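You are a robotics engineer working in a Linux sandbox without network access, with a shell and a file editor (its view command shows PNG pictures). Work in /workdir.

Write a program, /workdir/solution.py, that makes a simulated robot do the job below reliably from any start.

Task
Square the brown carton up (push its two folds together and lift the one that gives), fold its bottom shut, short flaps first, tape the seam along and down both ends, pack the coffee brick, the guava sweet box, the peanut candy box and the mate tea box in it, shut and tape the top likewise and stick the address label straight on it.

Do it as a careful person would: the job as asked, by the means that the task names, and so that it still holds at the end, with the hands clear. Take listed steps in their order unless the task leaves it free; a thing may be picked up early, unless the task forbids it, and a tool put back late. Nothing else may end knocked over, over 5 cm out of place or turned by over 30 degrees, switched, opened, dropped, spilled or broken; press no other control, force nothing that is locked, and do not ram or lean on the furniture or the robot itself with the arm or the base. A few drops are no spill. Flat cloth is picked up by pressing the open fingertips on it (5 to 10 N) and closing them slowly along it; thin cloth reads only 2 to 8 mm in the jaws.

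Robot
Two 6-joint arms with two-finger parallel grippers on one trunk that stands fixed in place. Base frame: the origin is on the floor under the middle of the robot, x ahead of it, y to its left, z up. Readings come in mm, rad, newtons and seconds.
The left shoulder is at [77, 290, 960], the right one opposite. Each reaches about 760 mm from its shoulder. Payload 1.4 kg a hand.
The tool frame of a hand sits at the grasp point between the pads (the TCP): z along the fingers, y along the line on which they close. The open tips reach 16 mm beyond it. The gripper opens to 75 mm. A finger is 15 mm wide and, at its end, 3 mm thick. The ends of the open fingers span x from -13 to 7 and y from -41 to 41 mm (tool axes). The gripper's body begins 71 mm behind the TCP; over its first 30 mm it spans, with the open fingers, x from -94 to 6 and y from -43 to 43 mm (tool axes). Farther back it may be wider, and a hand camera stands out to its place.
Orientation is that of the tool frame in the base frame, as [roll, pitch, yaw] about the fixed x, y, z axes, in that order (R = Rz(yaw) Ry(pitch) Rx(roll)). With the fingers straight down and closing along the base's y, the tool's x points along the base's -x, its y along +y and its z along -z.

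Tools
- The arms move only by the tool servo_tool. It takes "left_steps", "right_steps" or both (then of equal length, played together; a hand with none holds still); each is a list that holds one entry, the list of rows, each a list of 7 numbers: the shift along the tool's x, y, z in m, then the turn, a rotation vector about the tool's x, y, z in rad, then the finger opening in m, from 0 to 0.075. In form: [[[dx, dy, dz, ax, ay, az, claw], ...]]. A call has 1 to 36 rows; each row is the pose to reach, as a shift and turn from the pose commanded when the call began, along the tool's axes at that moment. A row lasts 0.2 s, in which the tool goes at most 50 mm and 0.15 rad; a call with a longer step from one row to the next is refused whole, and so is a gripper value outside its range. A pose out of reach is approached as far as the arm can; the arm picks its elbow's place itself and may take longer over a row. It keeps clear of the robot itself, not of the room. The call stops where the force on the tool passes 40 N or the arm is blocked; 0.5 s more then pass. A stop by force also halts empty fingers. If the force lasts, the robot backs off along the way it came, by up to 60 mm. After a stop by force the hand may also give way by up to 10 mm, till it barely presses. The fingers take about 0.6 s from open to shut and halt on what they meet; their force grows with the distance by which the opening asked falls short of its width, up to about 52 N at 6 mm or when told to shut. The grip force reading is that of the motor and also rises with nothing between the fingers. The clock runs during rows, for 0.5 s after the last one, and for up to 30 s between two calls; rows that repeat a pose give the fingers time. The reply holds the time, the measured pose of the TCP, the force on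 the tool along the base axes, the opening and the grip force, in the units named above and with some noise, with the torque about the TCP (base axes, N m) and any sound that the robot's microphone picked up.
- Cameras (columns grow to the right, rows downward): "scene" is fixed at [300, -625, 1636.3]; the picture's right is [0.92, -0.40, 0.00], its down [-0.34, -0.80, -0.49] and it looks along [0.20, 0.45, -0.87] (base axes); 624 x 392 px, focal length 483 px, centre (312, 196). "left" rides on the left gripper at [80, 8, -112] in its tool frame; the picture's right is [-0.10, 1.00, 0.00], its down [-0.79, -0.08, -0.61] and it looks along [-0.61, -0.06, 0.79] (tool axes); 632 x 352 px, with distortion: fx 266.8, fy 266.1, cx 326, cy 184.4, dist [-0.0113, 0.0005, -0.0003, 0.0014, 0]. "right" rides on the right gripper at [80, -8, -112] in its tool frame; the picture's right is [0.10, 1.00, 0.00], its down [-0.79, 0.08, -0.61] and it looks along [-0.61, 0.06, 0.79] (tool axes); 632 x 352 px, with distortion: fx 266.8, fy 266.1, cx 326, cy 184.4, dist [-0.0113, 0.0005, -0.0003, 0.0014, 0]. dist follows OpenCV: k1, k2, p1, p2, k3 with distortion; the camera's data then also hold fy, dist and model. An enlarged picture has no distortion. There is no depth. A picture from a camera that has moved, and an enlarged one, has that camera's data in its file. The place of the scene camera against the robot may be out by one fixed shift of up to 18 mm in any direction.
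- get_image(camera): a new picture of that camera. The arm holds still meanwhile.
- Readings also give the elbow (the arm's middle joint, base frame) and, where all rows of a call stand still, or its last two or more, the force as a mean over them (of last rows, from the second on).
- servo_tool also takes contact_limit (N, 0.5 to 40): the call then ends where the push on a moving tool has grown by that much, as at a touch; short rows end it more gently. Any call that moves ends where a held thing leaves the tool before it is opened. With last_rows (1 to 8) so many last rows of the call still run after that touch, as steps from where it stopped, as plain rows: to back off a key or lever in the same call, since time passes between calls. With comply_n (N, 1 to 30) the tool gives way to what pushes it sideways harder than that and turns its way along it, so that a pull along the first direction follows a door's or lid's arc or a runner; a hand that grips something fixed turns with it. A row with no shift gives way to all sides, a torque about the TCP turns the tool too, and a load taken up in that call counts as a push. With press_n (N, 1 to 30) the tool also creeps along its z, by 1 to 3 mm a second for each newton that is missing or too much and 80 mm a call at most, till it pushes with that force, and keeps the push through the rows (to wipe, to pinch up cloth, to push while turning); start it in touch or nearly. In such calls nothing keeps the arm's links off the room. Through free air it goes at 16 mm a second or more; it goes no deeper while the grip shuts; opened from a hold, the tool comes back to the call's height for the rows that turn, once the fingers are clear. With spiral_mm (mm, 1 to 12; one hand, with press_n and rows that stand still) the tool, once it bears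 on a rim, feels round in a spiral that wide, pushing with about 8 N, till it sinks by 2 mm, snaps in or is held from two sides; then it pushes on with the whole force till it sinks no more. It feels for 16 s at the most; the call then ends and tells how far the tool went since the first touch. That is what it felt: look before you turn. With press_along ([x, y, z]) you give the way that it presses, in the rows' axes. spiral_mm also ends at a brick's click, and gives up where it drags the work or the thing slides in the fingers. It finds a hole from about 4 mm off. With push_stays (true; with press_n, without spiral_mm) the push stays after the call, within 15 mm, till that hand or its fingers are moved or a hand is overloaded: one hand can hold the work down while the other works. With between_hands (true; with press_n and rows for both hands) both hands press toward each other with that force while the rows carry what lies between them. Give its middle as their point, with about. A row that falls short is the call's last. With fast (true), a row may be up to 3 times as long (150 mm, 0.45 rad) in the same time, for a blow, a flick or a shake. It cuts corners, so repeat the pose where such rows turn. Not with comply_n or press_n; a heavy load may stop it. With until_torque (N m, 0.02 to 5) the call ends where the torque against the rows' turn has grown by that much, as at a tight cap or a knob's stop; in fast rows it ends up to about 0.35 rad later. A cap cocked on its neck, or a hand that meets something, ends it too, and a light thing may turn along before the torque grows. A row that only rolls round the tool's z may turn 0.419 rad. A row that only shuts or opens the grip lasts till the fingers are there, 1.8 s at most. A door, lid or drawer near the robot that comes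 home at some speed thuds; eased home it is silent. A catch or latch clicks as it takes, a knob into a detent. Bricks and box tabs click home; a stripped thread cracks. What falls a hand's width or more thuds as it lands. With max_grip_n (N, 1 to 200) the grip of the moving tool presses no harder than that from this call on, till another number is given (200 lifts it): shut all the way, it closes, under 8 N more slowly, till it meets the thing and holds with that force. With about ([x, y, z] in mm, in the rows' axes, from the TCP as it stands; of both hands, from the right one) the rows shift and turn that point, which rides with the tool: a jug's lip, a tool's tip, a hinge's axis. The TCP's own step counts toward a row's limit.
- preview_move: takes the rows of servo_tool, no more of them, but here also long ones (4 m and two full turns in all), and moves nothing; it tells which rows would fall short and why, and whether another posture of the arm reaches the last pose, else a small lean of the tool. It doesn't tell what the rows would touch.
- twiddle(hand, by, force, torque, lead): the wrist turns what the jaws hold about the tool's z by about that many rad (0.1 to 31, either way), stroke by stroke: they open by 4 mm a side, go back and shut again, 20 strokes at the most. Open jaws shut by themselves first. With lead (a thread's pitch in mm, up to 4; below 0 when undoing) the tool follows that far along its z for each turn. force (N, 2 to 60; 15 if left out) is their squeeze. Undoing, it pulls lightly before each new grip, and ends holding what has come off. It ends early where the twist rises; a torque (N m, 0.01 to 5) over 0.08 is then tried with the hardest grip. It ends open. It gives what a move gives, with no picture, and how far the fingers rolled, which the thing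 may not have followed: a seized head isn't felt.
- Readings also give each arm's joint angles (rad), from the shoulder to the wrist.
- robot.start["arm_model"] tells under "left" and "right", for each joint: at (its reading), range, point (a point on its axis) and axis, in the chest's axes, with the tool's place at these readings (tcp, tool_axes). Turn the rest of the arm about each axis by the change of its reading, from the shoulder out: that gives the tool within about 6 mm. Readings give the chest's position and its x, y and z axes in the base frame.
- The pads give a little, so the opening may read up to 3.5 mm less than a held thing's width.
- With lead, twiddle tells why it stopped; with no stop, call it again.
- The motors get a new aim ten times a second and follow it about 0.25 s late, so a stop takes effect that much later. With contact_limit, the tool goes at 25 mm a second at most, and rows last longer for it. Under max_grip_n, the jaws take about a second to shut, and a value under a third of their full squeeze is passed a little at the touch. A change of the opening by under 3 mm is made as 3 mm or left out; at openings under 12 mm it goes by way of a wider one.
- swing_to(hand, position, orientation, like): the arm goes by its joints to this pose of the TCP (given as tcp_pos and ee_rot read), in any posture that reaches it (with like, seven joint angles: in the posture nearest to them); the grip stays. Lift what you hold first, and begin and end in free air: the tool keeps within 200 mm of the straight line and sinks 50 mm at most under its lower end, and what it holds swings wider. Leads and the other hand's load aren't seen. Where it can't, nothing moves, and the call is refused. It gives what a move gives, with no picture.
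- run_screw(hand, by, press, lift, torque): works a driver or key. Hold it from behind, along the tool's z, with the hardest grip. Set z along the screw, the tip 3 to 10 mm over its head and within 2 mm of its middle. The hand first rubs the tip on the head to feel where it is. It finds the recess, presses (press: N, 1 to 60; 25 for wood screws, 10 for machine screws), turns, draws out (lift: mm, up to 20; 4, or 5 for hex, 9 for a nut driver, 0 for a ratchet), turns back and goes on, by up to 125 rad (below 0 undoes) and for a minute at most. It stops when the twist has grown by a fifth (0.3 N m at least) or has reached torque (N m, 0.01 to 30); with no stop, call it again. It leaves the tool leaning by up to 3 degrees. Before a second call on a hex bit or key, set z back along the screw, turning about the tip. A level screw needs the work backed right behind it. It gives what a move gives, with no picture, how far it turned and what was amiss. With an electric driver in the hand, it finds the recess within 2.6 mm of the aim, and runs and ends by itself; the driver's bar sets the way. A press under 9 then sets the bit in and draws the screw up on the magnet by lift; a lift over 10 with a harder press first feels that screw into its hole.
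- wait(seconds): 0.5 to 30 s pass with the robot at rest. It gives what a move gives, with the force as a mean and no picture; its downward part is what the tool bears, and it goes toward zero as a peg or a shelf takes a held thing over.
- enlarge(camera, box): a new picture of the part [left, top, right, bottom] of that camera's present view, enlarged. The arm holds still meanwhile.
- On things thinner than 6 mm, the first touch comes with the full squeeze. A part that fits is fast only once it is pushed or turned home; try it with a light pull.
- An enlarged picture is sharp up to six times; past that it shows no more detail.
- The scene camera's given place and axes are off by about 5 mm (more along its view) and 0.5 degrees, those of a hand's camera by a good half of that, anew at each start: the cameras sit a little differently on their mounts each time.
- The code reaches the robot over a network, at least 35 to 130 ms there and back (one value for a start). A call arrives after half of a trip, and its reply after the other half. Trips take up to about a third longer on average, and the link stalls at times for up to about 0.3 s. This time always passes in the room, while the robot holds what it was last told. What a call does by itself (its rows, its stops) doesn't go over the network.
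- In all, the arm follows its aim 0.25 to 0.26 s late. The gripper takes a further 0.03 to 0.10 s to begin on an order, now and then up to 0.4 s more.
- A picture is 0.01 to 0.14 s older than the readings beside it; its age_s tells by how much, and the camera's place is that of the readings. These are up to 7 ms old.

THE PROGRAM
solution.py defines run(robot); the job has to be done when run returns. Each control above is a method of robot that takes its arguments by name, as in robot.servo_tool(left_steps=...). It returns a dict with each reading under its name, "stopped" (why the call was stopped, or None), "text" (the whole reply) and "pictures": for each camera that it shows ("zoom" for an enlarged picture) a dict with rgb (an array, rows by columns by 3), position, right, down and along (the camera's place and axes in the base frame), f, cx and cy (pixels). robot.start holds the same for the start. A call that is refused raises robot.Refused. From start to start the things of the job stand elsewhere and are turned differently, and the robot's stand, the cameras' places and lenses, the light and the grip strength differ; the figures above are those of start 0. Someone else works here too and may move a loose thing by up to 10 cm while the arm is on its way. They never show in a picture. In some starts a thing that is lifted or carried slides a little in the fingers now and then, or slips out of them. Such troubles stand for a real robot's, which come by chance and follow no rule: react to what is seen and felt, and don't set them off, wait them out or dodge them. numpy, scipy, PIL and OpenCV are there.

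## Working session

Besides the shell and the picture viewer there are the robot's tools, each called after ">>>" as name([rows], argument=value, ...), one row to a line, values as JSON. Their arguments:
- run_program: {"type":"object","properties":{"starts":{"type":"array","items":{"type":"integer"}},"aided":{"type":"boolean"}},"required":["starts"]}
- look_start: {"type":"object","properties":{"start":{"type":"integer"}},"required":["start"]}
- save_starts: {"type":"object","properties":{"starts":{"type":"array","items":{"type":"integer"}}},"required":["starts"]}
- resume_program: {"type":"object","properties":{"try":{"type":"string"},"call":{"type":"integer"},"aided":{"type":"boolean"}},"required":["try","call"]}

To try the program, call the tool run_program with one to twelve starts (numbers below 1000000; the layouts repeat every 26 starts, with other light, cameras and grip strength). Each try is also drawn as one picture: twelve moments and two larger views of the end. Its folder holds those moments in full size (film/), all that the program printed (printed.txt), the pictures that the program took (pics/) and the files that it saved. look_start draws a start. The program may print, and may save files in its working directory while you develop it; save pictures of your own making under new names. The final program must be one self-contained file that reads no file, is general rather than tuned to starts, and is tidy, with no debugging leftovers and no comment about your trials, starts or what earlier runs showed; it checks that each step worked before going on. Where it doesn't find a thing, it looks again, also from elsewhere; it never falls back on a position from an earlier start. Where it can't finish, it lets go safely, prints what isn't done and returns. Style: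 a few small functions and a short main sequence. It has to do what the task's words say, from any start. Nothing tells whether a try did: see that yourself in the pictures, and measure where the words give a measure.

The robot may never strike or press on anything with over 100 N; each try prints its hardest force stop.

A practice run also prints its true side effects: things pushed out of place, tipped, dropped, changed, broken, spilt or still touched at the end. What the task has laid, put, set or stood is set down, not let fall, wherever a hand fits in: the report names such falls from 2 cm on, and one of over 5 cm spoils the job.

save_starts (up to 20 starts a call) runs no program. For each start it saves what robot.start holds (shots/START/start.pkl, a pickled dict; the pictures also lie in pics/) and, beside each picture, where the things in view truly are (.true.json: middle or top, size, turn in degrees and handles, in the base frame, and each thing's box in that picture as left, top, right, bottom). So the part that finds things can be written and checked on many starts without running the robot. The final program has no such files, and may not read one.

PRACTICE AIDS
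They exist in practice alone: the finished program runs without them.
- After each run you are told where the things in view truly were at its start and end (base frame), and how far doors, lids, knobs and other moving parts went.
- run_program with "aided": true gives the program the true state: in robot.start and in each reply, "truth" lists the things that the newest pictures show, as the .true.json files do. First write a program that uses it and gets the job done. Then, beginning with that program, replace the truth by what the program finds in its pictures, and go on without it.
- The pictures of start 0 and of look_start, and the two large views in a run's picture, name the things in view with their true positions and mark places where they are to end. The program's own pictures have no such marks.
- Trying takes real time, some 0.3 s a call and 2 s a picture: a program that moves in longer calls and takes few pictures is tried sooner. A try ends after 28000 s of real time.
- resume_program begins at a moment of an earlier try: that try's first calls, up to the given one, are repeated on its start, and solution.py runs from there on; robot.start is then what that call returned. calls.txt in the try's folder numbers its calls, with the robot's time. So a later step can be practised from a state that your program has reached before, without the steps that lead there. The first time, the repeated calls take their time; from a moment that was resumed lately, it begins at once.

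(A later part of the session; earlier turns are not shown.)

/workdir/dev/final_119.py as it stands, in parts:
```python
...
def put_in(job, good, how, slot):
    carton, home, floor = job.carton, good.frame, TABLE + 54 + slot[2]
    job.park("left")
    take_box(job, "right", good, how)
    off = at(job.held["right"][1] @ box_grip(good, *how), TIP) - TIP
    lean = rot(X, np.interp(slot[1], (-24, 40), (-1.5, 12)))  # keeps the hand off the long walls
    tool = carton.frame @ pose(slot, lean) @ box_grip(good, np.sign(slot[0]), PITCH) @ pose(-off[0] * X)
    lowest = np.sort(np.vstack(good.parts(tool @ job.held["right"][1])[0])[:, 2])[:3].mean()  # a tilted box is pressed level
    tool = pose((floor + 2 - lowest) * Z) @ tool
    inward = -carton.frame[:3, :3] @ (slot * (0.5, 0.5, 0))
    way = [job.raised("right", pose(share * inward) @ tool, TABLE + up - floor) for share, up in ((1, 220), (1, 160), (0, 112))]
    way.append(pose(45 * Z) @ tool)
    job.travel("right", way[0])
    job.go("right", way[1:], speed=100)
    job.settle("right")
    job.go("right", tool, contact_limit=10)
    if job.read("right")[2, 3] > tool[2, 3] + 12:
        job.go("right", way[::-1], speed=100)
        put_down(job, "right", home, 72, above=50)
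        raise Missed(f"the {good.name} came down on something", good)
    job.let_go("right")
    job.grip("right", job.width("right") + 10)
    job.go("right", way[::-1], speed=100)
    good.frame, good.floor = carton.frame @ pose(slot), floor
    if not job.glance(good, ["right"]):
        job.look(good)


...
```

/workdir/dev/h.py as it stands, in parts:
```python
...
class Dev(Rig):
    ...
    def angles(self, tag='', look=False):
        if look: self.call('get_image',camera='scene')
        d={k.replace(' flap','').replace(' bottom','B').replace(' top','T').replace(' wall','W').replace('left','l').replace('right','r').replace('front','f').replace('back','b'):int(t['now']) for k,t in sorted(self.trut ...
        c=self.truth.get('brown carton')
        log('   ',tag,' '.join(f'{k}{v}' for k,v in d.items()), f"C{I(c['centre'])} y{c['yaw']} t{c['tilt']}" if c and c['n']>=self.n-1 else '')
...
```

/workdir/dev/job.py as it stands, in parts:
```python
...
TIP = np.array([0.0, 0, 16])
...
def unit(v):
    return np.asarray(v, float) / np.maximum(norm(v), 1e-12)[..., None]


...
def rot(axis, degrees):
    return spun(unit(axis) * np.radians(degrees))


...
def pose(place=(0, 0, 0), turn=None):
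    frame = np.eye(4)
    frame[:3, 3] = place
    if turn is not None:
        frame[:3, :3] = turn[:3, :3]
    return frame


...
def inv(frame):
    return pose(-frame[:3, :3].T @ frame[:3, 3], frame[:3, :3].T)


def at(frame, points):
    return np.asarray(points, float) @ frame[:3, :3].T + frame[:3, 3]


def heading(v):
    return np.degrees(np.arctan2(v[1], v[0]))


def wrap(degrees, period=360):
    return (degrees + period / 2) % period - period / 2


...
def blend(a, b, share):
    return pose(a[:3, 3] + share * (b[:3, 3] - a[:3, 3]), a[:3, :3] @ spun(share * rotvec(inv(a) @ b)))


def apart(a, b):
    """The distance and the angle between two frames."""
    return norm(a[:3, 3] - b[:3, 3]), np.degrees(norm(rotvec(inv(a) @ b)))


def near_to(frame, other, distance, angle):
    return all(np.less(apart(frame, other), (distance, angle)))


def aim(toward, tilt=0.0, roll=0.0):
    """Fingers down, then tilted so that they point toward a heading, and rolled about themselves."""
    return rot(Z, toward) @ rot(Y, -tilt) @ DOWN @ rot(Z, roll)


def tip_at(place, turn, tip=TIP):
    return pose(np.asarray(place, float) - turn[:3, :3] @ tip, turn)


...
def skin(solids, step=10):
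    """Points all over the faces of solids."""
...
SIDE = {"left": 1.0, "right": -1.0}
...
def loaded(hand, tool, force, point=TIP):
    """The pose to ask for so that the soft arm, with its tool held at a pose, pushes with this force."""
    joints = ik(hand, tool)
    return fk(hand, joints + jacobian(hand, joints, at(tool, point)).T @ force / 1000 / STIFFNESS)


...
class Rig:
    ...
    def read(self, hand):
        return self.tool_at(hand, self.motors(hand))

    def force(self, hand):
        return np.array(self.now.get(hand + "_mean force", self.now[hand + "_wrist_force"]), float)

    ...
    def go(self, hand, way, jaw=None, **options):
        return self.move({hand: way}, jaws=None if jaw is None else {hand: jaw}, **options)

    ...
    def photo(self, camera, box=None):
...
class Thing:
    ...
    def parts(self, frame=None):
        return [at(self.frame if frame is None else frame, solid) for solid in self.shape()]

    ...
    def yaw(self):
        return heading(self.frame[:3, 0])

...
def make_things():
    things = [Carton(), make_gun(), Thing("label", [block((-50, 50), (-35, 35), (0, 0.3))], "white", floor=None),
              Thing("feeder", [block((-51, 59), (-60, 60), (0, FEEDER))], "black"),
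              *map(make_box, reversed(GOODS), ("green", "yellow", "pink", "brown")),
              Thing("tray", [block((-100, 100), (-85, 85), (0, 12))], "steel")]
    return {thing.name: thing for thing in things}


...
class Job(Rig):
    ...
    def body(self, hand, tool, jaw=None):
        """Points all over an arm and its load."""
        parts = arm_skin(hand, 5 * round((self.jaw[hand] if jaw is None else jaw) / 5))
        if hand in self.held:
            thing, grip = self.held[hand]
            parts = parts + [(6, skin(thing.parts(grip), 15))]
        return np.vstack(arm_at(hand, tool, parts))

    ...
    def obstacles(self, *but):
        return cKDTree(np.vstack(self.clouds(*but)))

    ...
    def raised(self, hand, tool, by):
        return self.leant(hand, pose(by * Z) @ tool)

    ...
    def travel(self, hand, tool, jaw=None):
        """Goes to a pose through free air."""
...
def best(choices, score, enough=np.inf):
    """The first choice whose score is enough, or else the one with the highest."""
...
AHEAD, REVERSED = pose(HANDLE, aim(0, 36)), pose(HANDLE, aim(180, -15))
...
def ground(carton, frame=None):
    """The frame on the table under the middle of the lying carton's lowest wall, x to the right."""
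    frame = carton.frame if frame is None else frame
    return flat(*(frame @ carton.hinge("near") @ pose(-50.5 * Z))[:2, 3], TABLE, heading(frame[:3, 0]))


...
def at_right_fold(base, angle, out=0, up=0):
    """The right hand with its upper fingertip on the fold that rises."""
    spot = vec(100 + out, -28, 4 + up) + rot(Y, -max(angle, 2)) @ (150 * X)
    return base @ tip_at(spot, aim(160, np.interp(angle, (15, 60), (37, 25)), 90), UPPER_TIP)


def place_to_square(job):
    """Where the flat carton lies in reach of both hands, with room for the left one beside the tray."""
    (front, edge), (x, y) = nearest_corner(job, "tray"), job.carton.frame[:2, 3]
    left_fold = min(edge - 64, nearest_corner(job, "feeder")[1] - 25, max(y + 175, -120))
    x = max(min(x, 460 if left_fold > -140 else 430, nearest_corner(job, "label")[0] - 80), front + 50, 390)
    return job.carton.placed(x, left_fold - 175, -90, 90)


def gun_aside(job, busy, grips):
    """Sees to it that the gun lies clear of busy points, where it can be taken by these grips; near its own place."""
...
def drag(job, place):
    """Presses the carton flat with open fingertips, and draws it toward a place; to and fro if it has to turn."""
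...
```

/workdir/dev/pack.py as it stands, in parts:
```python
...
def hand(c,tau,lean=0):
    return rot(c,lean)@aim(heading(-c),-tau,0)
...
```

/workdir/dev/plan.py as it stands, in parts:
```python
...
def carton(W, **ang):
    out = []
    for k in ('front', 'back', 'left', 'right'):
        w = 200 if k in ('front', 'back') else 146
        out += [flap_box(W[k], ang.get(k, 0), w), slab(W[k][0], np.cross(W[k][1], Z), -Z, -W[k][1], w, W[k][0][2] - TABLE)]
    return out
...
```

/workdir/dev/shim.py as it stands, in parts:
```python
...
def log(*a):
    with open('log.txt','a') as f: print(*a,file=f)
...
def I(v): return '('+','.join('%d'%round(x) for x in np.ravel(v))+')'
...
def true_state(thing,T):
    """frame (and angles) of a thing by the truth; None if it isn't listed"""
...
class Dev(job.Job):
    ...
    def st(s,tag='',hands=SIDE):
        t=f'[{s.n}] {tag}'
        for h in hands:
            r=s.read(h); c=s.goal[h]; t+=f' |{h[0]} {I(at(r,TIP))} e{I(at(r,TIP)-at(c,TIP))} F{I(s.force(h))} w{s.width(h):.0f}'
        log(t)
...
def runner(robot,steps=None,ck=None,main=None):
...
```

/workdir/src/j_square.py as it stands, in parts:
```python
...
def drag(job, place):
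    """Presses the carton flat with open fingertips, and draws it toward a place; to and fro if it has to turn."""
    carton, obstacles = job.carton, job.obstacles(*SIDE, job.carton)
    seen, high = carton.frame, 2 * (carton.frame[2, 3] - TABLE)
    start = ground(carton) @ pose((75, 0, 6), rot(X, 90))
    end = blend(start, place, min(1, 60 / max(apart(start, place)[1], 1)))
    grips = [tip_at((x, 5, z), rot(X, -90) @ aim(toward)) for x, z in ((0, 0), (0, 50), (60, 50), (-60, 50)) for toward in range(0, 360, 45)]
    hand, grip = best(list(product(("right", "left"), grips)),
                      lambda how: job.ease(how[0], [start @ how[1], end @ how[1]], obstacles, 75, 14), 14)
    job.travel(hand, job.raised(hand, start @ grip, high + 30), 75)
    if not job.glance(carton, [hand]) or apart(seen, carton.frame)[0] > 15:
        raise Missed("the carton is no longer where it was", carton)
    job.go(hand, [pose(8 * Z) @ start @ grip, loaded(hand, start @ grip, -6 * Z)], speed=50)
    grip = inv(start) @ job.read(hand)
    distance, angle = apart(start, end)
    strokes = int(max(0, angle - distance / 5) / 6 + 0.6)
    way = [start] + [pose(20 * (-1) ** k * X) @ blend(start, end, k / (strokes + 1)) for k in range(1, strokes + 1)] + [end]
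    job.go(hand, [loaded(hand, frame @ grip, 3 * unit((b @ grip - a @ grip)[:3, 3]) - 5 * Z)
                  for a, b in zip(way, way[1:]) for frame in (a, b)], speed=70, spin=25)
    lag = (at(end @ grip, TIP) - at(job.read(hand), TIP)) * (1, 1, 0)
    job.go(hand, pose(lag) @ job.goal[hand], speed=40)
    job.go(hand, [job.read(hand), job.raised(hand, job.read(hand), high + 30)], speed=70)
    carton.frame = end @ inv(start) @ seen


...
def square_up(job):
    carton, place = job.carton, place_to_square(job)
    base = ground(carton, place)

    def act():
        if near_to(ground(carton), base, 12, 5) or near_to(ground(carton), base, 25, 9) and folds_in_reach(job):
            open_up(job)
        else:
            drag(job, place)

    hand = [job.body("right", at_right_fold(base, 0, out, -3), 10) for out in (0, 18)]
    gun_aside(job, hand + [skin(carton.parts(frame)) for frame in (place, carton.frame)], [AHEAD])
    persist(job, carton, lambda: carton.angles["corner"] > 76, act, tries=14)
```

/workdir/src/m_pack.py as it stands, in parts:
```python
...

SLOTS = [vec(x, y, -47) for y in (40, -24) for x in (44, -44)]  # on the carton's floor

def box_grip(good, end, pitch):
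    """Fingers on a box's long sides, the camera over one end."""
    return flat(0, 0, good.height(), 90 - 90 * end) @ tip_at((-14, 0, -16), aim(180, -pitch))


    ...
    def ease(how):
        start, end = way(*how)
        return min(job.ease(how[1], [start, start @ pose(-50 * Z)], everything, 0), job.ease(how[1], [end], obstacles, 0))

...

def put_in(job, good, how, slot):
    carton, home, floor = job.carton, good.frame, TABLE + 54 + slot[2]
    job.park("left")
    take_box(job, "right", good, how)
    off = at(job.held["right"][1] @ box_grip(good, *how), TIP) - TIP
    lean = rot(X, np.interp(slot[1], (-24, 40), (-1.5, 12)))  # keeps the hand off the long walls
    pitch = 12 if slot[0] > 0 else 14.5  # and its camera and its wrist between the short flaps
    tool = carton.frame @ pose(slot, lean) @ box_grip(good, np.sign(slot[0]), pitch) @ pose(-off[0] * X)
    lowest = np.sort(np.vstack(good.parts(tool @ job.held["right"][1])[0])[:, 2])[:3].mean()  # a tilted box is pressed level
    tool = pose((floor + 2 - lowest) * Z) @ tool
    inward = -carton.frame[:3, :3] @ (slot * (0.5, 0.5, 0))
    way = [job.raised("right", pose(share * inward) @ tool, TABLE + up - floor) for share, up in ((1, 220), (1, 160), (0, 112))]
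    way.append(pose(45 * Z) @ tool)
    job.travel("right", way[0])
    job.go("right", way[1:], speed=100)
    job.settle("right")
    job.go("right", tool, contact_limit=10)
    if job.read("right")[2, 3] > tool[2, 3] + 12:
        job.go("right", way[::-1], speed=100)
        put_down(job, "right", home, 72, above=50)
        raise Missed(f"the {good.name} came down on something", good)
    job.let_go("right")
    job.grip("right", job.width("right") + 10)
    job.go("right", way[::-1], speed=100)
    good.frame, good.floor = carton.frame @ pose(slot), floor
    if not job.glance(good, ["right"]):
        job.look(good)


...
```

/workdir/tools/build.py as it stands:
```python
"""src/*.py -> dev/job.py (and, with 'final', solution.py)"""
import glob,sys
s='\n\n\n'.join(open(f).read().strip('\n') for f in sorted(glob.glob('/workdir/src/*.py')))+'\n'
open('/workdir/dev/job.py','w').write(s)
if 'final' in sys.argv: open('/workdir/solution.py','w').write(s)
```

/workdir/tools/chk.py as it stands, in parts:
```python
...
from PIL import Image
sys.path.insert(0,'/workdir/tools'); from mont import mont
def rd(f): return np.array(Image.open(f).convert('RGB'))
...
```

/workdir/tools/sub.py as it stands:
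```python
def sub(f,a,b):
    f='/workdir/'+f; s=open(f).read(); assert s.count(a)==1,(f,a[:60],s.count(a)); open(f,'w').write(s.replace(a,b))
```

```bash
cd /workdir && cat > /tmp/p.py <<'E'
import sys; sys.path.insert(0,'/workdir/tools')
from sub import sub
sub('src/m_pack.py','''    pitch = 12 if slot[0] > 0 else 14.5  # and its camera and its wrist between the short flaps
    tool = carton.frame @ pose(slot, lean) @ box_grip(good, np.sign(slot[0]), pitch) @''','''    tool = carton.frame @ pose(slot, lean) @ box_grip(good, np.sign(slot[0]), PITCH) @''')
sub('src/m_pack.py','''SLOTS = [vec''','''PITCH = 12  # of the hand in the carton, at which its body and its camera pass between the short flaps
SLOTS = [vec''')
sub('src/m_pack.py','''    job.go("right", tool, contact_limit=10)
    if job.read("right")[2, 3] > tool[2, 3] + 12:
''','''    if not any(lower(job, tip_at(at(tool, TIP), tool[:3, :3] @ rot(Y, tilt))) for tilt in (0, 3, -3)):
''')
sub('src/m_pack.py','''def put_in(''','''def lower(job, tool):
    """Feels its way straight down to a pose of the right hand. Tells whether it got there."""
    def above():
        return job.read("right")[2, 3] - tool[2, 3]

    job.go("right", [pose(min(above() + 10, 45) * Z) @ tool, tool], contact_limit=10)
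    return above() < 12


def put_in(''')
E
python3 /tmp/p.py && python3 tools/build.py && python3 - <<'E'
import sys; sys.path.insert(0,'/workdir/dev')
from shim import *
g=make_things()['mate tea box']
print(box_grip(g,1,15)[:3,:3]-box_grip(g,1,12)[:3,:3]@rot(Y,3))
E
cat > solution.py <<'E'
import sys; sys.path.insert(0,'/workdir/dev')
from shim import *
OPT.update(truth=True,gun=False,keep=False)
def see(g):
    g.photo('scene'); g.photo('right'); st=true_state(g.carton,g.truth); g.carton.frame=st[0]; g.carton.angles.update(st[1])
def twist(g,x,z,N,angle,strokes,amp=20,hand='right'):
    c=g.carton; see(g); y0=c.yaw(); p0=c.frame[:2,3].copy(); obstacles=g.obstacles(*SIDE,c)
    start=ground(c)@pose((75,0,6),rot(X,90)); end=pose(start[:3,3],rot(Z,angle)@start[:3,:3])
    grips=[tip_at((x,5,z),rot(X,-90)@aim(t)) for t in range(0,360,45)]
    k=best(range(8),lambda k:g.ease(hand,[start@grips[k],end@grips[k]],obstacles,75,14),14); grip=grips[k]
    if g.ease(hand,[start@grip,end@grip],obstacles,75,14)<2: log('skip',x,z); return
    g.travel(hand,g.raised(hand,start@grip,40),75)
    g.go(hand,[pose(8*Z)@start@grip,loaded(hand,start@grip,-(N+1)*Z)],speed=50)
    grip=inv(start)@g.read(hand); r0=heading(g.read(hand)[:3,1]); tilt=np.degrees(g.read(hand)[2,1])
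    way=[start]+[pose(amp*(-1)**k*X)@blend(start,end,k/(strokes+1)) for k in range(1,strokes+1)]+[end]
    g.go(hand,[loaded(hand,f@grip,0.5*N*unit((b@grip-a@grip)[:3,3]+1e-9*Z)*(1,1,0)-N*Z) for a,b in zip(way,way[1:]) for f in (a,blend(a,b,.5),b)],speed=70,spin=25,hold=1)
    r=wrap(heading(g.read(hand)[:3,1])-r0,360); F=g.force(hand)
    g.go(hand,[g.read(hand),g.raised(hand,g.read(hand),40)],speed=70); see(g)
    log(f'x{x} z{z} N{N} s{strokes}x{amp} t{45*k} tilt{tilt:.1f}: {angle} hand {r:.0f} carton {wrap(c.yaw()-y0,360):.0f} d{I(c.frame[:2,3]-p0)} F{I(F)}')
def main(g):
    c=g.carton; place=place_to_square(g); base=ground(c,place)
    gun_aside(g,[g.body('right',at_right_fold(base,0,o,-3),10) for o in (0,18)]+[skin(c.parts(f)) for f in (place,c.frame)],[AHEAD])
    for _ in range(4):
        see(g)
        if not near_to(ground(c),base,30,25): drag(g,pose(-30*Y)@place)
    for x,z,N,s in ((0,0,5,3),(0,0,5,3),(0,0,12,3),(0,0,12,3),(0,0,20,3),(0,0,20,3),(0,0,12,0),(0,0,20,0),(25,0,12,0),(25,0,12,3),(25,50,12,0),(25,50,12,3),(25,50,5,0),(25,50,5,3),(0,0,2,3),(25,90,6,0),(25,90,6,3)):
        twist(g,x,z,N,-20 if c.yaw()>-85 else 20,s)
def run(robot): runner(robot,[0],main=main)
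E
```

```text
[[ 0.  0.  0.]
 [ 0.  0.  0.]
 [-0.  0.  0.]]
```

>>> run_program(starts=[122,120], aided=true)

```text
start 122: the program ran to its end; ended at 388 s after 261 calls; force stops 0; side effects: none; picture: runs/123_start122/film.png
truly, at the start (base frame, mm): brown carton middle [411.0, -346.0, 742.0], turned 20.0 degrees; coffee brick middle [377.0, -12.0, 764.0], turned 9.0 degrees; brown carton inside top [427.0, -388.0, 818.0], turned 20.0 degrees; guava sweet box middle [476.0, 0.0, 761.0], turned 4.0 degrees; peanut candy box middle [366.0, 74.0, 763.0], turned 6.0 degrees; mate tea box middle [466.0, 86.0, 764.0], turned 10.0 degrees; address label middle [572.0, 0.0, 815.0], turned -90.0 degrees; brown carton left top flap middle [358.0, -275.0, 748.0], turned to 0.0 degrees (shut 90.0, open 0.0); brown carton front top flap middle [381.0, -263.0, 742.0], turned to 0.0 degrees (shut 90.0, open 0.0); brown carton left wall middle [388.0, -355.0, 748.0], turned to 2.0 degrees (shut 90.0, open 0.0); brown carton left bottom flap middle [417.0, -435.0, 748.0], turned to 0.0 degrees (shut 90.0, open 0.0); brown carton back top flap middle [521.0, -211.0, 751.0], turned to 0.0 degrees (shut 90.0, open 0.0); brown carton front bottom flap middle [442.0, -430.0, 742.0], turned to 0.0 degrees (shut 90.0, open 0.0); brown carton back wall middle [552.0, -294.0, 751.0], turned to 178.0 degrees (shut 90.0, open 0.0); brown carton right top flap middle [546.0, -206.0, 744.0], turned to -0.0 degrees (shut 90.0, open 0.0); brown carton back bottom flap middle [583.0, -378.0, 751.0], turned to 0.0 degrees (shut 90.0, open 0.0)
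truly, at the end (base frame, mm): brown carton middle [375.0, -161.0, 742.0], turned -76.0 degrees; coffee brick middle [378.0, -6.0, 764.0], turned 9.0 degrees; brown carton inside top [332.0, -172.0, 818.0], turned -76.0 degrees; guava sweet box middle [477.0, 7.0, 761.0], turned 4.0 degrees; peanut candy box middle [367.0, 80.0, 763.0], turned 6.0 degrees; mate tea box middle [466.0, 92.0, 764.0], turned 10.0 degrees; address label middle [572.0, 0.0, 815.0], turned -90.0 degrees; brown carton back bottom flap middle [326.0, -328.0, 751.0], turned to -0.7 degrees (shut 90.0, open 0.0); brown carton right bottom flap middle [336.0, -351.0, 744.0], turned to 0.0 degrees (shut 90.0, open 0.0); brown carton back wall middle [412.0, -306.0, 751.0], turned to 178.0 degrees (shut 90.0, open 0.0); brown carton front bottom flap middle [289.0, -182.0, 742.0], turned to 0.4 degrees (shut 90.0, open 0.0); brown carton left bottom flap middle [287.0, -157.0, 748.0], turned to 0.0 degrees (shut 90.0, open 0.0); brown carton left wall middle [369.0, -136.0, 748.0], turned to 2.0 degrees (shut 90.0, open 0.0); brown carton back top flap middle [498.0, -284.0, 751.0], turned to 0.0 degrees (shut 90.0, open 0.0); brown carton right top flap middle [501.0, -310.0, 744.0], turned to 0.0 degrees (shut 90.0, open 0.0); brown carton front top flap middle [461.0, -139.0, 742.0], turned to 0.3 degrees (shut 90.0, open 0.0)
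truly, parts that move: brown carton left top flap turns from 90 (shut) to 0 (open) degrees: 0 at the start, 0 to 0 on the way, 0 at the end; brown carton front top flap turns from 90 (shut) to 0 (open) degrees: 0 at the start, 0 to 0.3 on the way, 0.3 at the end; brown carton left wall turns from 90 (shut) to 0 (open) degrees: 2 at the start, 2 to 2 on the way, 2 at the end; brown carton left bottom flap turns from 90 (shut) to 0 (open) degrees: 0 at the start, 0 to 0 on the way, 0 at the end; brown carton back top flap turns from 90 (shut) to 0 (open) degrees: 0 at the start, 0 to 0 on the way, 0 at the end; brown carton front bottom flap turns from 90 (shut) to 0 (open) degrees: 0 at the start, 0 to 0.4 on the way, 0.4 at the end; brown carton back wall turns from 90 (shut) to 0 (open) degrees: 178 at the start, 178 to 178 on the way, 178 at the end; brown carton right top flap turns from 90 (shut) to 0 (open) degrees: -0 at the start, -0 to -0 on the way, 0 at the end

start 120: the program ran to its end; ended at 330 s after 229 calls; force stops 0; side effects: none; picture: runs/123_start120/film.png
truly, at the start (base frame, mm): brown carton middle [454.0, -233.0, 742.0], turned -110.0 degrees; coffee brick middle [383.0, 108.0, 764.0], turned -88.0 degrees; brown carton inside top [412.0, -217.0, 818.0], turned -110.0 degrees; guava sweet box middle [383.0, 8.0, 761.0], turned -93.0 degrees; peanut candy box middle [469.0, 109.0, 763.0], turned -91.0 degrees; mate tea box middle [469.0, 9.0, 764.0], turned -87.0 degrees; address label middle [562.0, 61.0, 815.0], turned -84.0 degrees; brown carton front bottom flap middle [371.0, -202.0, 742.0], turned to 0.0 degrees (shut 90.0, open 0.0); brown carton back bottom flap middle [319.0, -343.0, 751.0],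 turned to 0.0 degrees (shut 90.0, open 0.0); brown carton left bottom flap middle [383.0, -180.0, 748.0], turned to 0.0 degrees (shut 90.0, open 0.0); brown carton back wall middle [402.0, -374.0, 751.0], turned to 178.0 degrees (shut 90.0, open 0.0); brown carton left wall middle [463.0, -209.0, 748.0], turned to 2.0 degrees (shut 90.0, open 0.0); brown carton left top flap middle [542.0, -238.0, 748.0], turned to 0.0 degrees (shut 90.0, open 0.0); brown carton front top flap middle [537.0, -263.0, 742.0], turned to 0.0 degrees (shut 90.0, open 0.0); brown carton back top flap middle [486.0, -404.0, 751.0], turned to 0.0 degrees (shut 90.0, open 0.0); pantry tray middle [426.0, 58.0, 746.0], turned -90.0 degrees
truly, at the end (base frame, mm): brown carton middle [399.0, -180.0, 742.0], turned -75.0 degrees; coffee brick middle [383.0, 108.0, 764.0], turned -88.0 degrees; brown carton inside top [356.0, -191.0, 818.0], turned -75.0 degrees; guava sweet box middle [383.0, 8.0, 761.0], turned -93.0 degrees; peanut candy box middle [469.0, 109.0, 763.0], turned -91.0 degrees; mate tea box middle [469.0, 9.0, 764.0], turned -87.0 degrees; address label middle [562.0, 61.0, 815.0], turned -84.0 degrees; brown carton back bottom flap middle [354.0, -348.0, 751.0], turned to 0.2 degrees (shut 90.0, open 0.0); brown carton right bottom flap middle [364.0, -371.0, 744.0], turned to -0.1 degrees (shut 90.0, open 0.0); brown carton back wall middle [439.0, -324.0, 751.0], turned to 178.0 degrees (shut 90.0, open 0.0); brown carton front bottom flap middle [314.0, -203.0, 742.0], turned to 0.4 degrees (shut 90.0, open 0.0); brown carton left bottom flap middle [311.0, -178.0, 748.0], turned to 0.0 degrees (shut 90.0, open 0.0); brown carton left wall middle [393.0, -155.0, 748.0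], turned to 2.0 degrees (shut 90.0, open 0.0); brown carton back top flap middle [525.0, -300.0, 751.0], turned to 0.0 degrees (shut 90.0, open 0.0); brown carton front top flap middle [485.0, -156.0, 742.0], turned to 0.3 degrees (shut 90.0, open 0.0); brown carton left top flap middle [475.0, -133.0, 748.0], turned to 0.0 degrees (shut 90.0, open 0.0)
truly, parts that move: brown carton front bottom flap turns from 90 (shut) to 0 (open) degrees: 0 at the start, 0 to 0.4 on the way, 0.4 at the end; brown carton back bottom flap turns from 90 (shut) to 0 (open) degrees: 0 at the start, 0 to 0.5 on the way, 0.2 at the end; brown carton left bottom flap turns from 90 (shut) to 0 (open) degrees: 0 at the start, 0 to 0 on the way, 0 at the end; brown carton back wall turns from 90 (shut) to 0 (open) degrees: 178 at the start, 178 to 178 on the way, 178 at the end; brown carton left wall turns from 90 (shut) to 0 (open) degrees: 2 at the start, 2 to 2 on the way, 2 at the end; brown carton left top flap turns from 90 (shut) to 0 (open) degrees: 0 at the start, 0 to 0 on the way, 0 at the end; brown carton front top flap turns from 90 (shut) to 0 (open) degrees: 0 at the start, 0 to 0.3 on the way, 0.3 at the end; brown carton back top flap turns from 90 (shut) to 0 (open) degrees: 0 at the start, 0 to 0 on the way, 0 at the end
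```

```bash
cd /workdir && for d in runs/123_*; do echo $d; grep -v "^\[" $d/log.txt | cut -c1-150; done
```

```text
runs/123_start120
CK 0 call 67
x0 z0 N5 s3x20 t0 tilt-0.2: 20 hand 20 carton 3 d(-14,-2) F(-3,1,5)
x0 z0 N5 s3x20 t0 tilt-0.6: 20 hand 20 carton 7 d(-4,0) F(0,1,5)
x0 z0 N12 s3x20 t0 tilt-0.8: 20 hand 19 carton 11 d(-6,-1) F(-7,0,13)
x0 z0 N12 s3x20 t0 tilt-0.8: 20 hand 19 carton 13 d(0,-1) F(-5,-1,11)
x0 z0 N20 s3x20 t0 tilt-0.9: -20 hand -20 carton -17 d(-1,7) F(-10,0,22)
x0 z0 N20 s3x20 t0 tilt-1.3: 20 hand 18 carton 18 d(5,5) F(-11,1,26)
x0 z0 N12 s0x20 t0 tilt-0.9: -20 hand -19 carton -5 d(-4,8) F(1,-1,11)
x0 z0 N20 s0x20 t0 tilt-1.1: -20 hand -18 carton -5 d(-6,13) F(2,-2,18)
x25 z0 N12 s0x20 t0 tilt-0.8: 20 hand 18 carton 13 d(5,7) F(-5,2,13)
x25 z0 N12 s3x20 t0 tilt-1.0: -20 hand -20 carton -17 d(-1,5) F(-4,-2,14)
x25 z50 N12 s0x20 t0 tilt-0.7: 20 hand 18 carton 18 d(8,-2) F(-2,4,17)
x25 z50 N12 s3x20 t0 tilt-0.7: -20 hand -20 carton -16 d(0,7) F(-6,-1,13)
x25 z50 N5 s0x20 t0 tilt-0.4: 20 hand 19 carton 16 d(8,-3) F(-2,1,5)
x25 z50 N5 s3x20 t0 tilt-0.5: -20 hand -20 carton -16 d(-4,6) F(-4,-1,8)
x0 z0 N2 s3x20 t0 tilt-0.5: 20 hand 20 carton 8 d(-4,-7) F(-3,-2,3)
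x25 z90 N6 s0x20 t0 tilt-0.3: -20 hand -20 carton -15 d(0,7) F(0,-1,4)
x25 z90 N6 s3x20 t0 tilt-0.7: 20 hand 20 carton 19 d(9,1) F(-2,2,5)
real 385 s, sim 329 s, 229 calls
runs/123_start122
CK 0 call 67
x0 z0 N5 s3x20 t0 tilt-0.3: 20 hand 20 carton 3 d(-5,-5) F(-5,-1,6)
x0 z0 N5 s3x20 t0 tilt-0.1: -20 hand -19 carton -6 d(-8,3) F(-4,0,8)
x0 z0 N12 s3x20 t0 tilt-0.7: -20 hand -19 carton -12 d(-7,3) F(-6,0,15)
x0 z0 N12 s3x20 t0 tilt-0.8: -20 hand -19 carton -13 d(-7,4) F(-8,-2,16)
x0 z0 N20 s3x20 t0 tilt-1.2: -20 hand -20 carton -17 d(-1,9) F(-12,-1,25)
x0 z0 N20 s3x20 t0 tilt-1.6: 20 hand 18 carton 18 d(-4,5) F(-10,-2,28)
x0 z0 N12 s0x20 t0 tilt-1.0: -20 hand -18 carton -15 d(-4,17) F(1,-1,12)
x0 z0 N20 s0x20 t0 tilt-1.6: 20 hand 15 carton 12 d(6,-6) F(-4,3,31)
x25 z0 N12 s0x20 t0 tilt-0.8: -20 hand -17 carton -14 d(-5,7) F(3,0,18)
x25 z0 N12 s3x20 t0 tilt-1.1: 20 hand 19 carton 18 d(-1,4) F(-7,0,16)
x25 z50 N12 s0x20 t0 tilt-0.7: -20 hand -18 carton -17 d(-6,13) F(2,-4,15)
x25 z50 N12 s3x20 t0 tilt-1.0: 20 hand 19 carton 15 d(2,1) F(-7,1,16)
x25 z50 N5 s0x20 t0 tilt-0.9: -20 hand -19 carton -17 d(-2,7) F(-1,-3,11)
x25 z50 N5 s3x20 t0 tilt-0.7: 20 hand 19 carton 16 d(0,1) F(-4,2,6)
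x0 z0 N2 s3x20 t0 tilt-0.5: -20 hand -20 carton -4 d(-6,6) F(-4,-1,9)
x25 z90 N6 s0x20 t0 tilt-0.3: -20 hand -20 carton -10 d(7,8) F(-2,-4,12)
x25 z90 N6 s3x20 t0 tilt-1.0: 20 hand 19 carton 13 d(11,-4) F(-3,-1,8)
real 470 s, sim 388 s, 261 calls
```

```bash
cd /workdir && cat > /tmp/p.py <<'E'
import sys; sys.path.insert(0,'/workdir/tools')
from sub import sub
sub('src/j_square.py','''    """Presses the carton flat with open fingertips, and draws it toward a place; to and fro if it has to turn."""''',
'''    """Draws the flat carton toward a place with open fingertips. It turns best about a corner of its lowest wall."""''')
sub('src/j_square.py','for x, z in ((0, 0), (0, 50), (60, 50), (-60, 50))','for x, z in ((25, 48), (25, -48), (-60, 48))')
sub('src/j_square.py','''loaded(hand, start @ grip, -6 * Z)], speed=50)
    grip = inv(start) @ job.read(hand)
    distance, angle = apart(start, end)
    strokes = int(max(0, angle - distance / 5) / 6 + 0.6)
    way = [start] + [pose(20 * (-1) ** k * X) @ blend(start, end, k / (strokes + 1)) for k in range(1, strokes + 1)] + [end]
    job.go(hand, [loaded(hand, frame @ grip, 3 * unit((b @ grip - a @ grip)[:3, 3]) - 5 * Z)
                  for a, b in zip(way, way[1:]) for frame in (a, b)], speed=70, spin=25)
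''','''loaded(hand, start @ grip, -8 * Z)], speed=50)
    grip = inv(start) @ job.read(hand)
    force = 4 * unit(at(end @ grip, TIP) - at(start @ grip, TIP)) - 7 * Z
    job.go(hand, [loaded(hand, blend(start, end, share) @ grip, force) for share in np.linspace(0, 1, 5)], speed=70, spin=25)
''')
sub('src/j_square.py','act, tries=14)','act, tries=20)')
E
python3 /tmp/p.py && python3 tools/build.py && grep -B12 -A3 "fold didn" runs/122_start106/log.txt | cut -c1-140 | head -24; grep -E "meet_folds|open_up" runs/122_start106/trace.txt | head -40 | cut -c1-200; cat > solution.py <<'E'
import sys; sys.path.insert(0,'/workdir/dev')
from shim import *
OPT.update(truth=False,gun=False)
def run(robot): runner(robot, range(0,2))
E
```

```text
found car44 e(-3,-2,0) tap31 e(-2,-3,0) lab53 e(-4,-1,0) fee39 e(-6,-2,0) mat39 e(-2,-1,0) pea26/22/26 e(-3,-2,0) gua31 e(-1,-1,0) cof28/28/
CK 0 call 67
[70 t=138] L1 take_gun>take:1217 tape (490,-519,740) y-8 t0 e(-2,-3,0) q41
[82 t=154] L2 gun_aside>move_gun:1326 tape (509,-618,740) y15 t0 e(-4,-3,0) q42
PRINT Once more, as the fold didn't give.
[102 t=189] L3 square_up carton (431,-293,746) y-89 t90 n0 r0 f0 l0 c2 e(-5,-2,0) q47
[105 t=197] L4 square_up>drag:1389 carton (430,-295,746) y-88 t90 n0 r0 f0 l0 c2 e(-5,-4,0) q43
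[114 t=212] L5 square_up carton (426,-267,746) y-90 t90 n0 r0 f0 l0 c2 e(-3,-1,0) q47
PRINT Once more, as the fold didn't give.
[132 t=245] L6 square_up carton (423,-292,746) y-92 t90 n0 r0 f0 l0 c2 e(-4,-1,0) q47
[135 t=254] L7 square_up>drag:1389 carton (422,-296,746) y-92 t90 n0 r0 f0 l0 c2 e(-4,-5,0) q43
[144 t=268] L8 square_up carton (427,-265,746) y-91 t90 n0 r0 f0 l0 c2 e(-4,-1,0) q47
84 t161 meet_folds:1406 |l (398,-79,764) e(-1,-2,-1) F(0,0,1) w0  
85 t165 meet_folds:1407 |r (395,-465,763) e(-3,3,1) F(-1,1,1) w8  
86 t166 meet_folds:1409 |r (398,-467,764) e(0,1,2) F(-2,2,0) w8  
87 t167 meet_folds:1412 |l (397,-79,741) e(-2,-1,1) F(0,1,3) w0 |r (402,-467,744) e(3,-3,3) F(0,-3,6) w8  
88 t169 meet_folds:1412 |l (398,-93,741) e(-1,5,1) F(-1,4,4) w0 |r (402,-464,744) e(4,-16,2) F(-3,-12,14) w8  
89 t170 meet_folds:1414 |l (400,-104,745) e(-3,12,-5) F(0,4,1) w0 |r (401,-450,754) e(6,-13,-7) F(0,-5,-2) w9   *carton (432,-277,748) y-90 t91 n0 r-0 f0 l0 c2
90 t172 open_up:1433 |l (409,-154,779) e(0,0,1) F(1,0,-1) w0 |r (388,-395,790) e(1,-2,-1) F(1,-2,-1) w8   *carton (436,-291,746) y-88 t90 n-0 r-0 f0 l0 c2
91 t172 open_up:1433 |l (410,-156,780) e(1,-2,2) F(2,-2,0) w0 |r (388,-393,799) e(1,0,-2) F(0,-1,-1) w8  
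92 t174 open_up:1433 |l (406,-135,763) e(0,1,-2) F(-2,2,1) w0 |r (391,-407,798) e(1,-2,-3) F(2,-2,-1) w8  
93 t175 open_up:1433 |l (404,-120,752) e(0,2,-2) F(0,-1,1) w0 |r (393,-410,814) e(2,-2,-2) F(2,-2,-1) w8  
115 t216 meet_folds:1406 |l (399,-76,764) e(2,2,-1) F(-2,2,0) w0  
116 t221 meet_folds:1407 |r (400,-469,763) e(3,-1,0) F(-2,1,0) w9  
117 t223 meet_folds:1412 |l (398,-77,740) e(1,1,0) F(2,4,10) w0 |r (397,-464,744) e(1,0,3) F(-1,-3,6) w9  
118 t224 meet_folds:1412 |l (397,-79,740) e(-1,19,0) F(0,12,12) w0 |r (398,-461,744) e(1,-13,3) F(-2,-14,14) w10  
119 t226 meet_folds:1414 |l (402,-97,747) e(0,7,-2) F(2,3,-1) w0 |r (392,-442,755) e(1,-8,-6) F(1,-4,-2) w10   *carton (430,-270,747) y-90 t91 n0 r-0 f0 l0 c2
120 t228 open_up:1433 |l (409,-145,779) e(1,-1,3) F(1,0,0) w0 |r (383,-385,792) e(-1,1,0) F(1,-2,-2) w9   *carton (427,-291,746) y-91 t90 n0 r0 f0 l0 c2
121 t228 open_up:1433 |l (409,-146,780) e(1,-2,3) F(1,-1,-1) w0 |r (383,-385,801) e(-1,1,0) F(1,-2,-2) w9  
122 t229 open_up:1433 |l (405,-124,760) e(-2,2,-3) F(-1,2,0) w0 |r (386,-398,799) e(-1,0,-2) F(2,-1,0) w9  
123 t230 open_up:1433 |l (403,-109,751) e(-1,1,-2) F(-1,1,0) w0 |r (389,-401,815) e(0,1,-1) F(2,-2,-1) w9  
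145 t272 meet_folds:1406 |l (403,-73,766) e(1,2,1) F(-2,2,0) w0  
146 t278 meet_folds:1407 |r (397,-466,763) e(3,0,1) F(-2,2,1) w10  
147 t279 meet_folds:1412 |l (403,-74,740) e(1,2,0) F(-1,4,6) w0 |r (396,-461,745) e(2,0,3) F(-1,-7,9) w10  
148 t280 meet_folds:1412 |l (401,-77,740) e(-1,19,0) F(0,12,12) w0 |r (396,-459,745) e(2,-13,3) F(-3,-14,14) w10  
149 t282 meet_folds:1414 |l (406,-94,747) e(0,7,-1) F(-2,6,0) w0 |r (391,-439,755) e(1,-8,-6) F(0,-4,-2) w10  
150 t284 open_up:1433 |l (407,-93,747) e(-4,48,-29) F(1,20,-1) w0 |r (389,-426,758) e(5,-42,-33) F(0,-22,-1) w12   *carton (431,-261,747) y-93 t90 n0 r0 f0 l0 c3
151 t284 open_up:1433 |l (407,-93,747) e(-4,49,-29) F(1,19,-1) w0 |r (392,-426,765) e(9,-43,-35) F(-1,-20,-1) w11  
152 t286 open_up:1433 |l (406,-90,744) e(-3,33,-18) F(4,10,6) w0 |r (394,-427,777) e(8,-31,-24) F(0,-12,-1) w11   *carton (433,-260,757) y-92 t90 n0 r0 f0 l0 c10
153 t287 open_up:1433 |l (405,-87,742) e(-2,21,-10) F(1,6,0) w0 |r (395,-423,800) e(7,-24,-16) F(1,-8,-2) w11   *carton (434,-257,765) y-92 t93 n0 r0 f0 l0 c11
154 t288 open_up:1433 |l (405,-85,741) e(-1,14,-6) F(3,5,6) w0 |r (398,-415,830) e(8,-29,-14) F(0,-12,1) w11   *carton (433,-255,773) y-91 t99 n0 r0 f0 l0 c11
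155 t289 open_up:1433 |l (405,-85,741) e(0,10,-4) F(1,5,4) w0 |r (398,-379,860) e(7,-16,-6) F(1,-7,3) w10   *carton (436,-234,800) y-91 t90 n0 r0 f0 l0 c48
156 t291 open_up:1433 |l (405,-85,741) e(0,8,-3) F(3,4,6) w0 |r (399,-347,880) e(6,-13,-2) F(1,-9,9) w10   *carton (436,-218,811) y-91 t90 n0 r0 f0 l0 c64
157 t292 open_up:1433 |l (405,-84,741) e(0,7,-2) F(4,3,9) w0 |r (400,-318,890) e(7,-8,3) F(1,-7,14) w10   *carton (435,-203,818) y-91 t91 n0 r0 f0 l0 c76
158 t293 open_up:1433 |l (405,-84,741) e(1,6,-2) F(3,4,5) w0 |r (400,-285,895) e(7,1,7) F(2,-4,14) w10   *carton (436,-185,820) y-91 t91 n0 r0 f0 l0 c90
159 t295 open_up:1440 |l (401,-97,748) e(-2,16,-7) F(-3,7,-1) w0 |r (396,-303,896) e(1,4,5) F(-1,-1,7) w10   *carton (429,-198,823) y-92 t92 n0 r0 f0 l0 c89
160 t296 open_up:1442 |r (395,-301,893) e(1,11,13) F(0,-6,25) w10  
161 t297 open_up:1443 |l (400,-58,857) e(-1,-1,0) F(2,-3,0) w0   *carton (433,-197,819) y-92 t90 n0 r0 f0 l0 c90
163 t306 open_up:1447 |r (394,-191,844) e(-2,8,14) F(-2,-10,29) w10   *carton (434,-142,797) y-92 t90 n0 r0 f0 l0 c135
164 t309 open_up:1449 |r (399,-275,888) e(3,8,5) F(-1,2,4) w10   *carton (434,-189,816) y-90 t90 n0 r0 f0 l0 c106
165 t310 open_up:1450 |r (397,-310,924) e(1,3,1) F(1,-1,-1) w10   *carton (434,-221,818) y-91 t90 n0 r0 f0 l0 c82
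```

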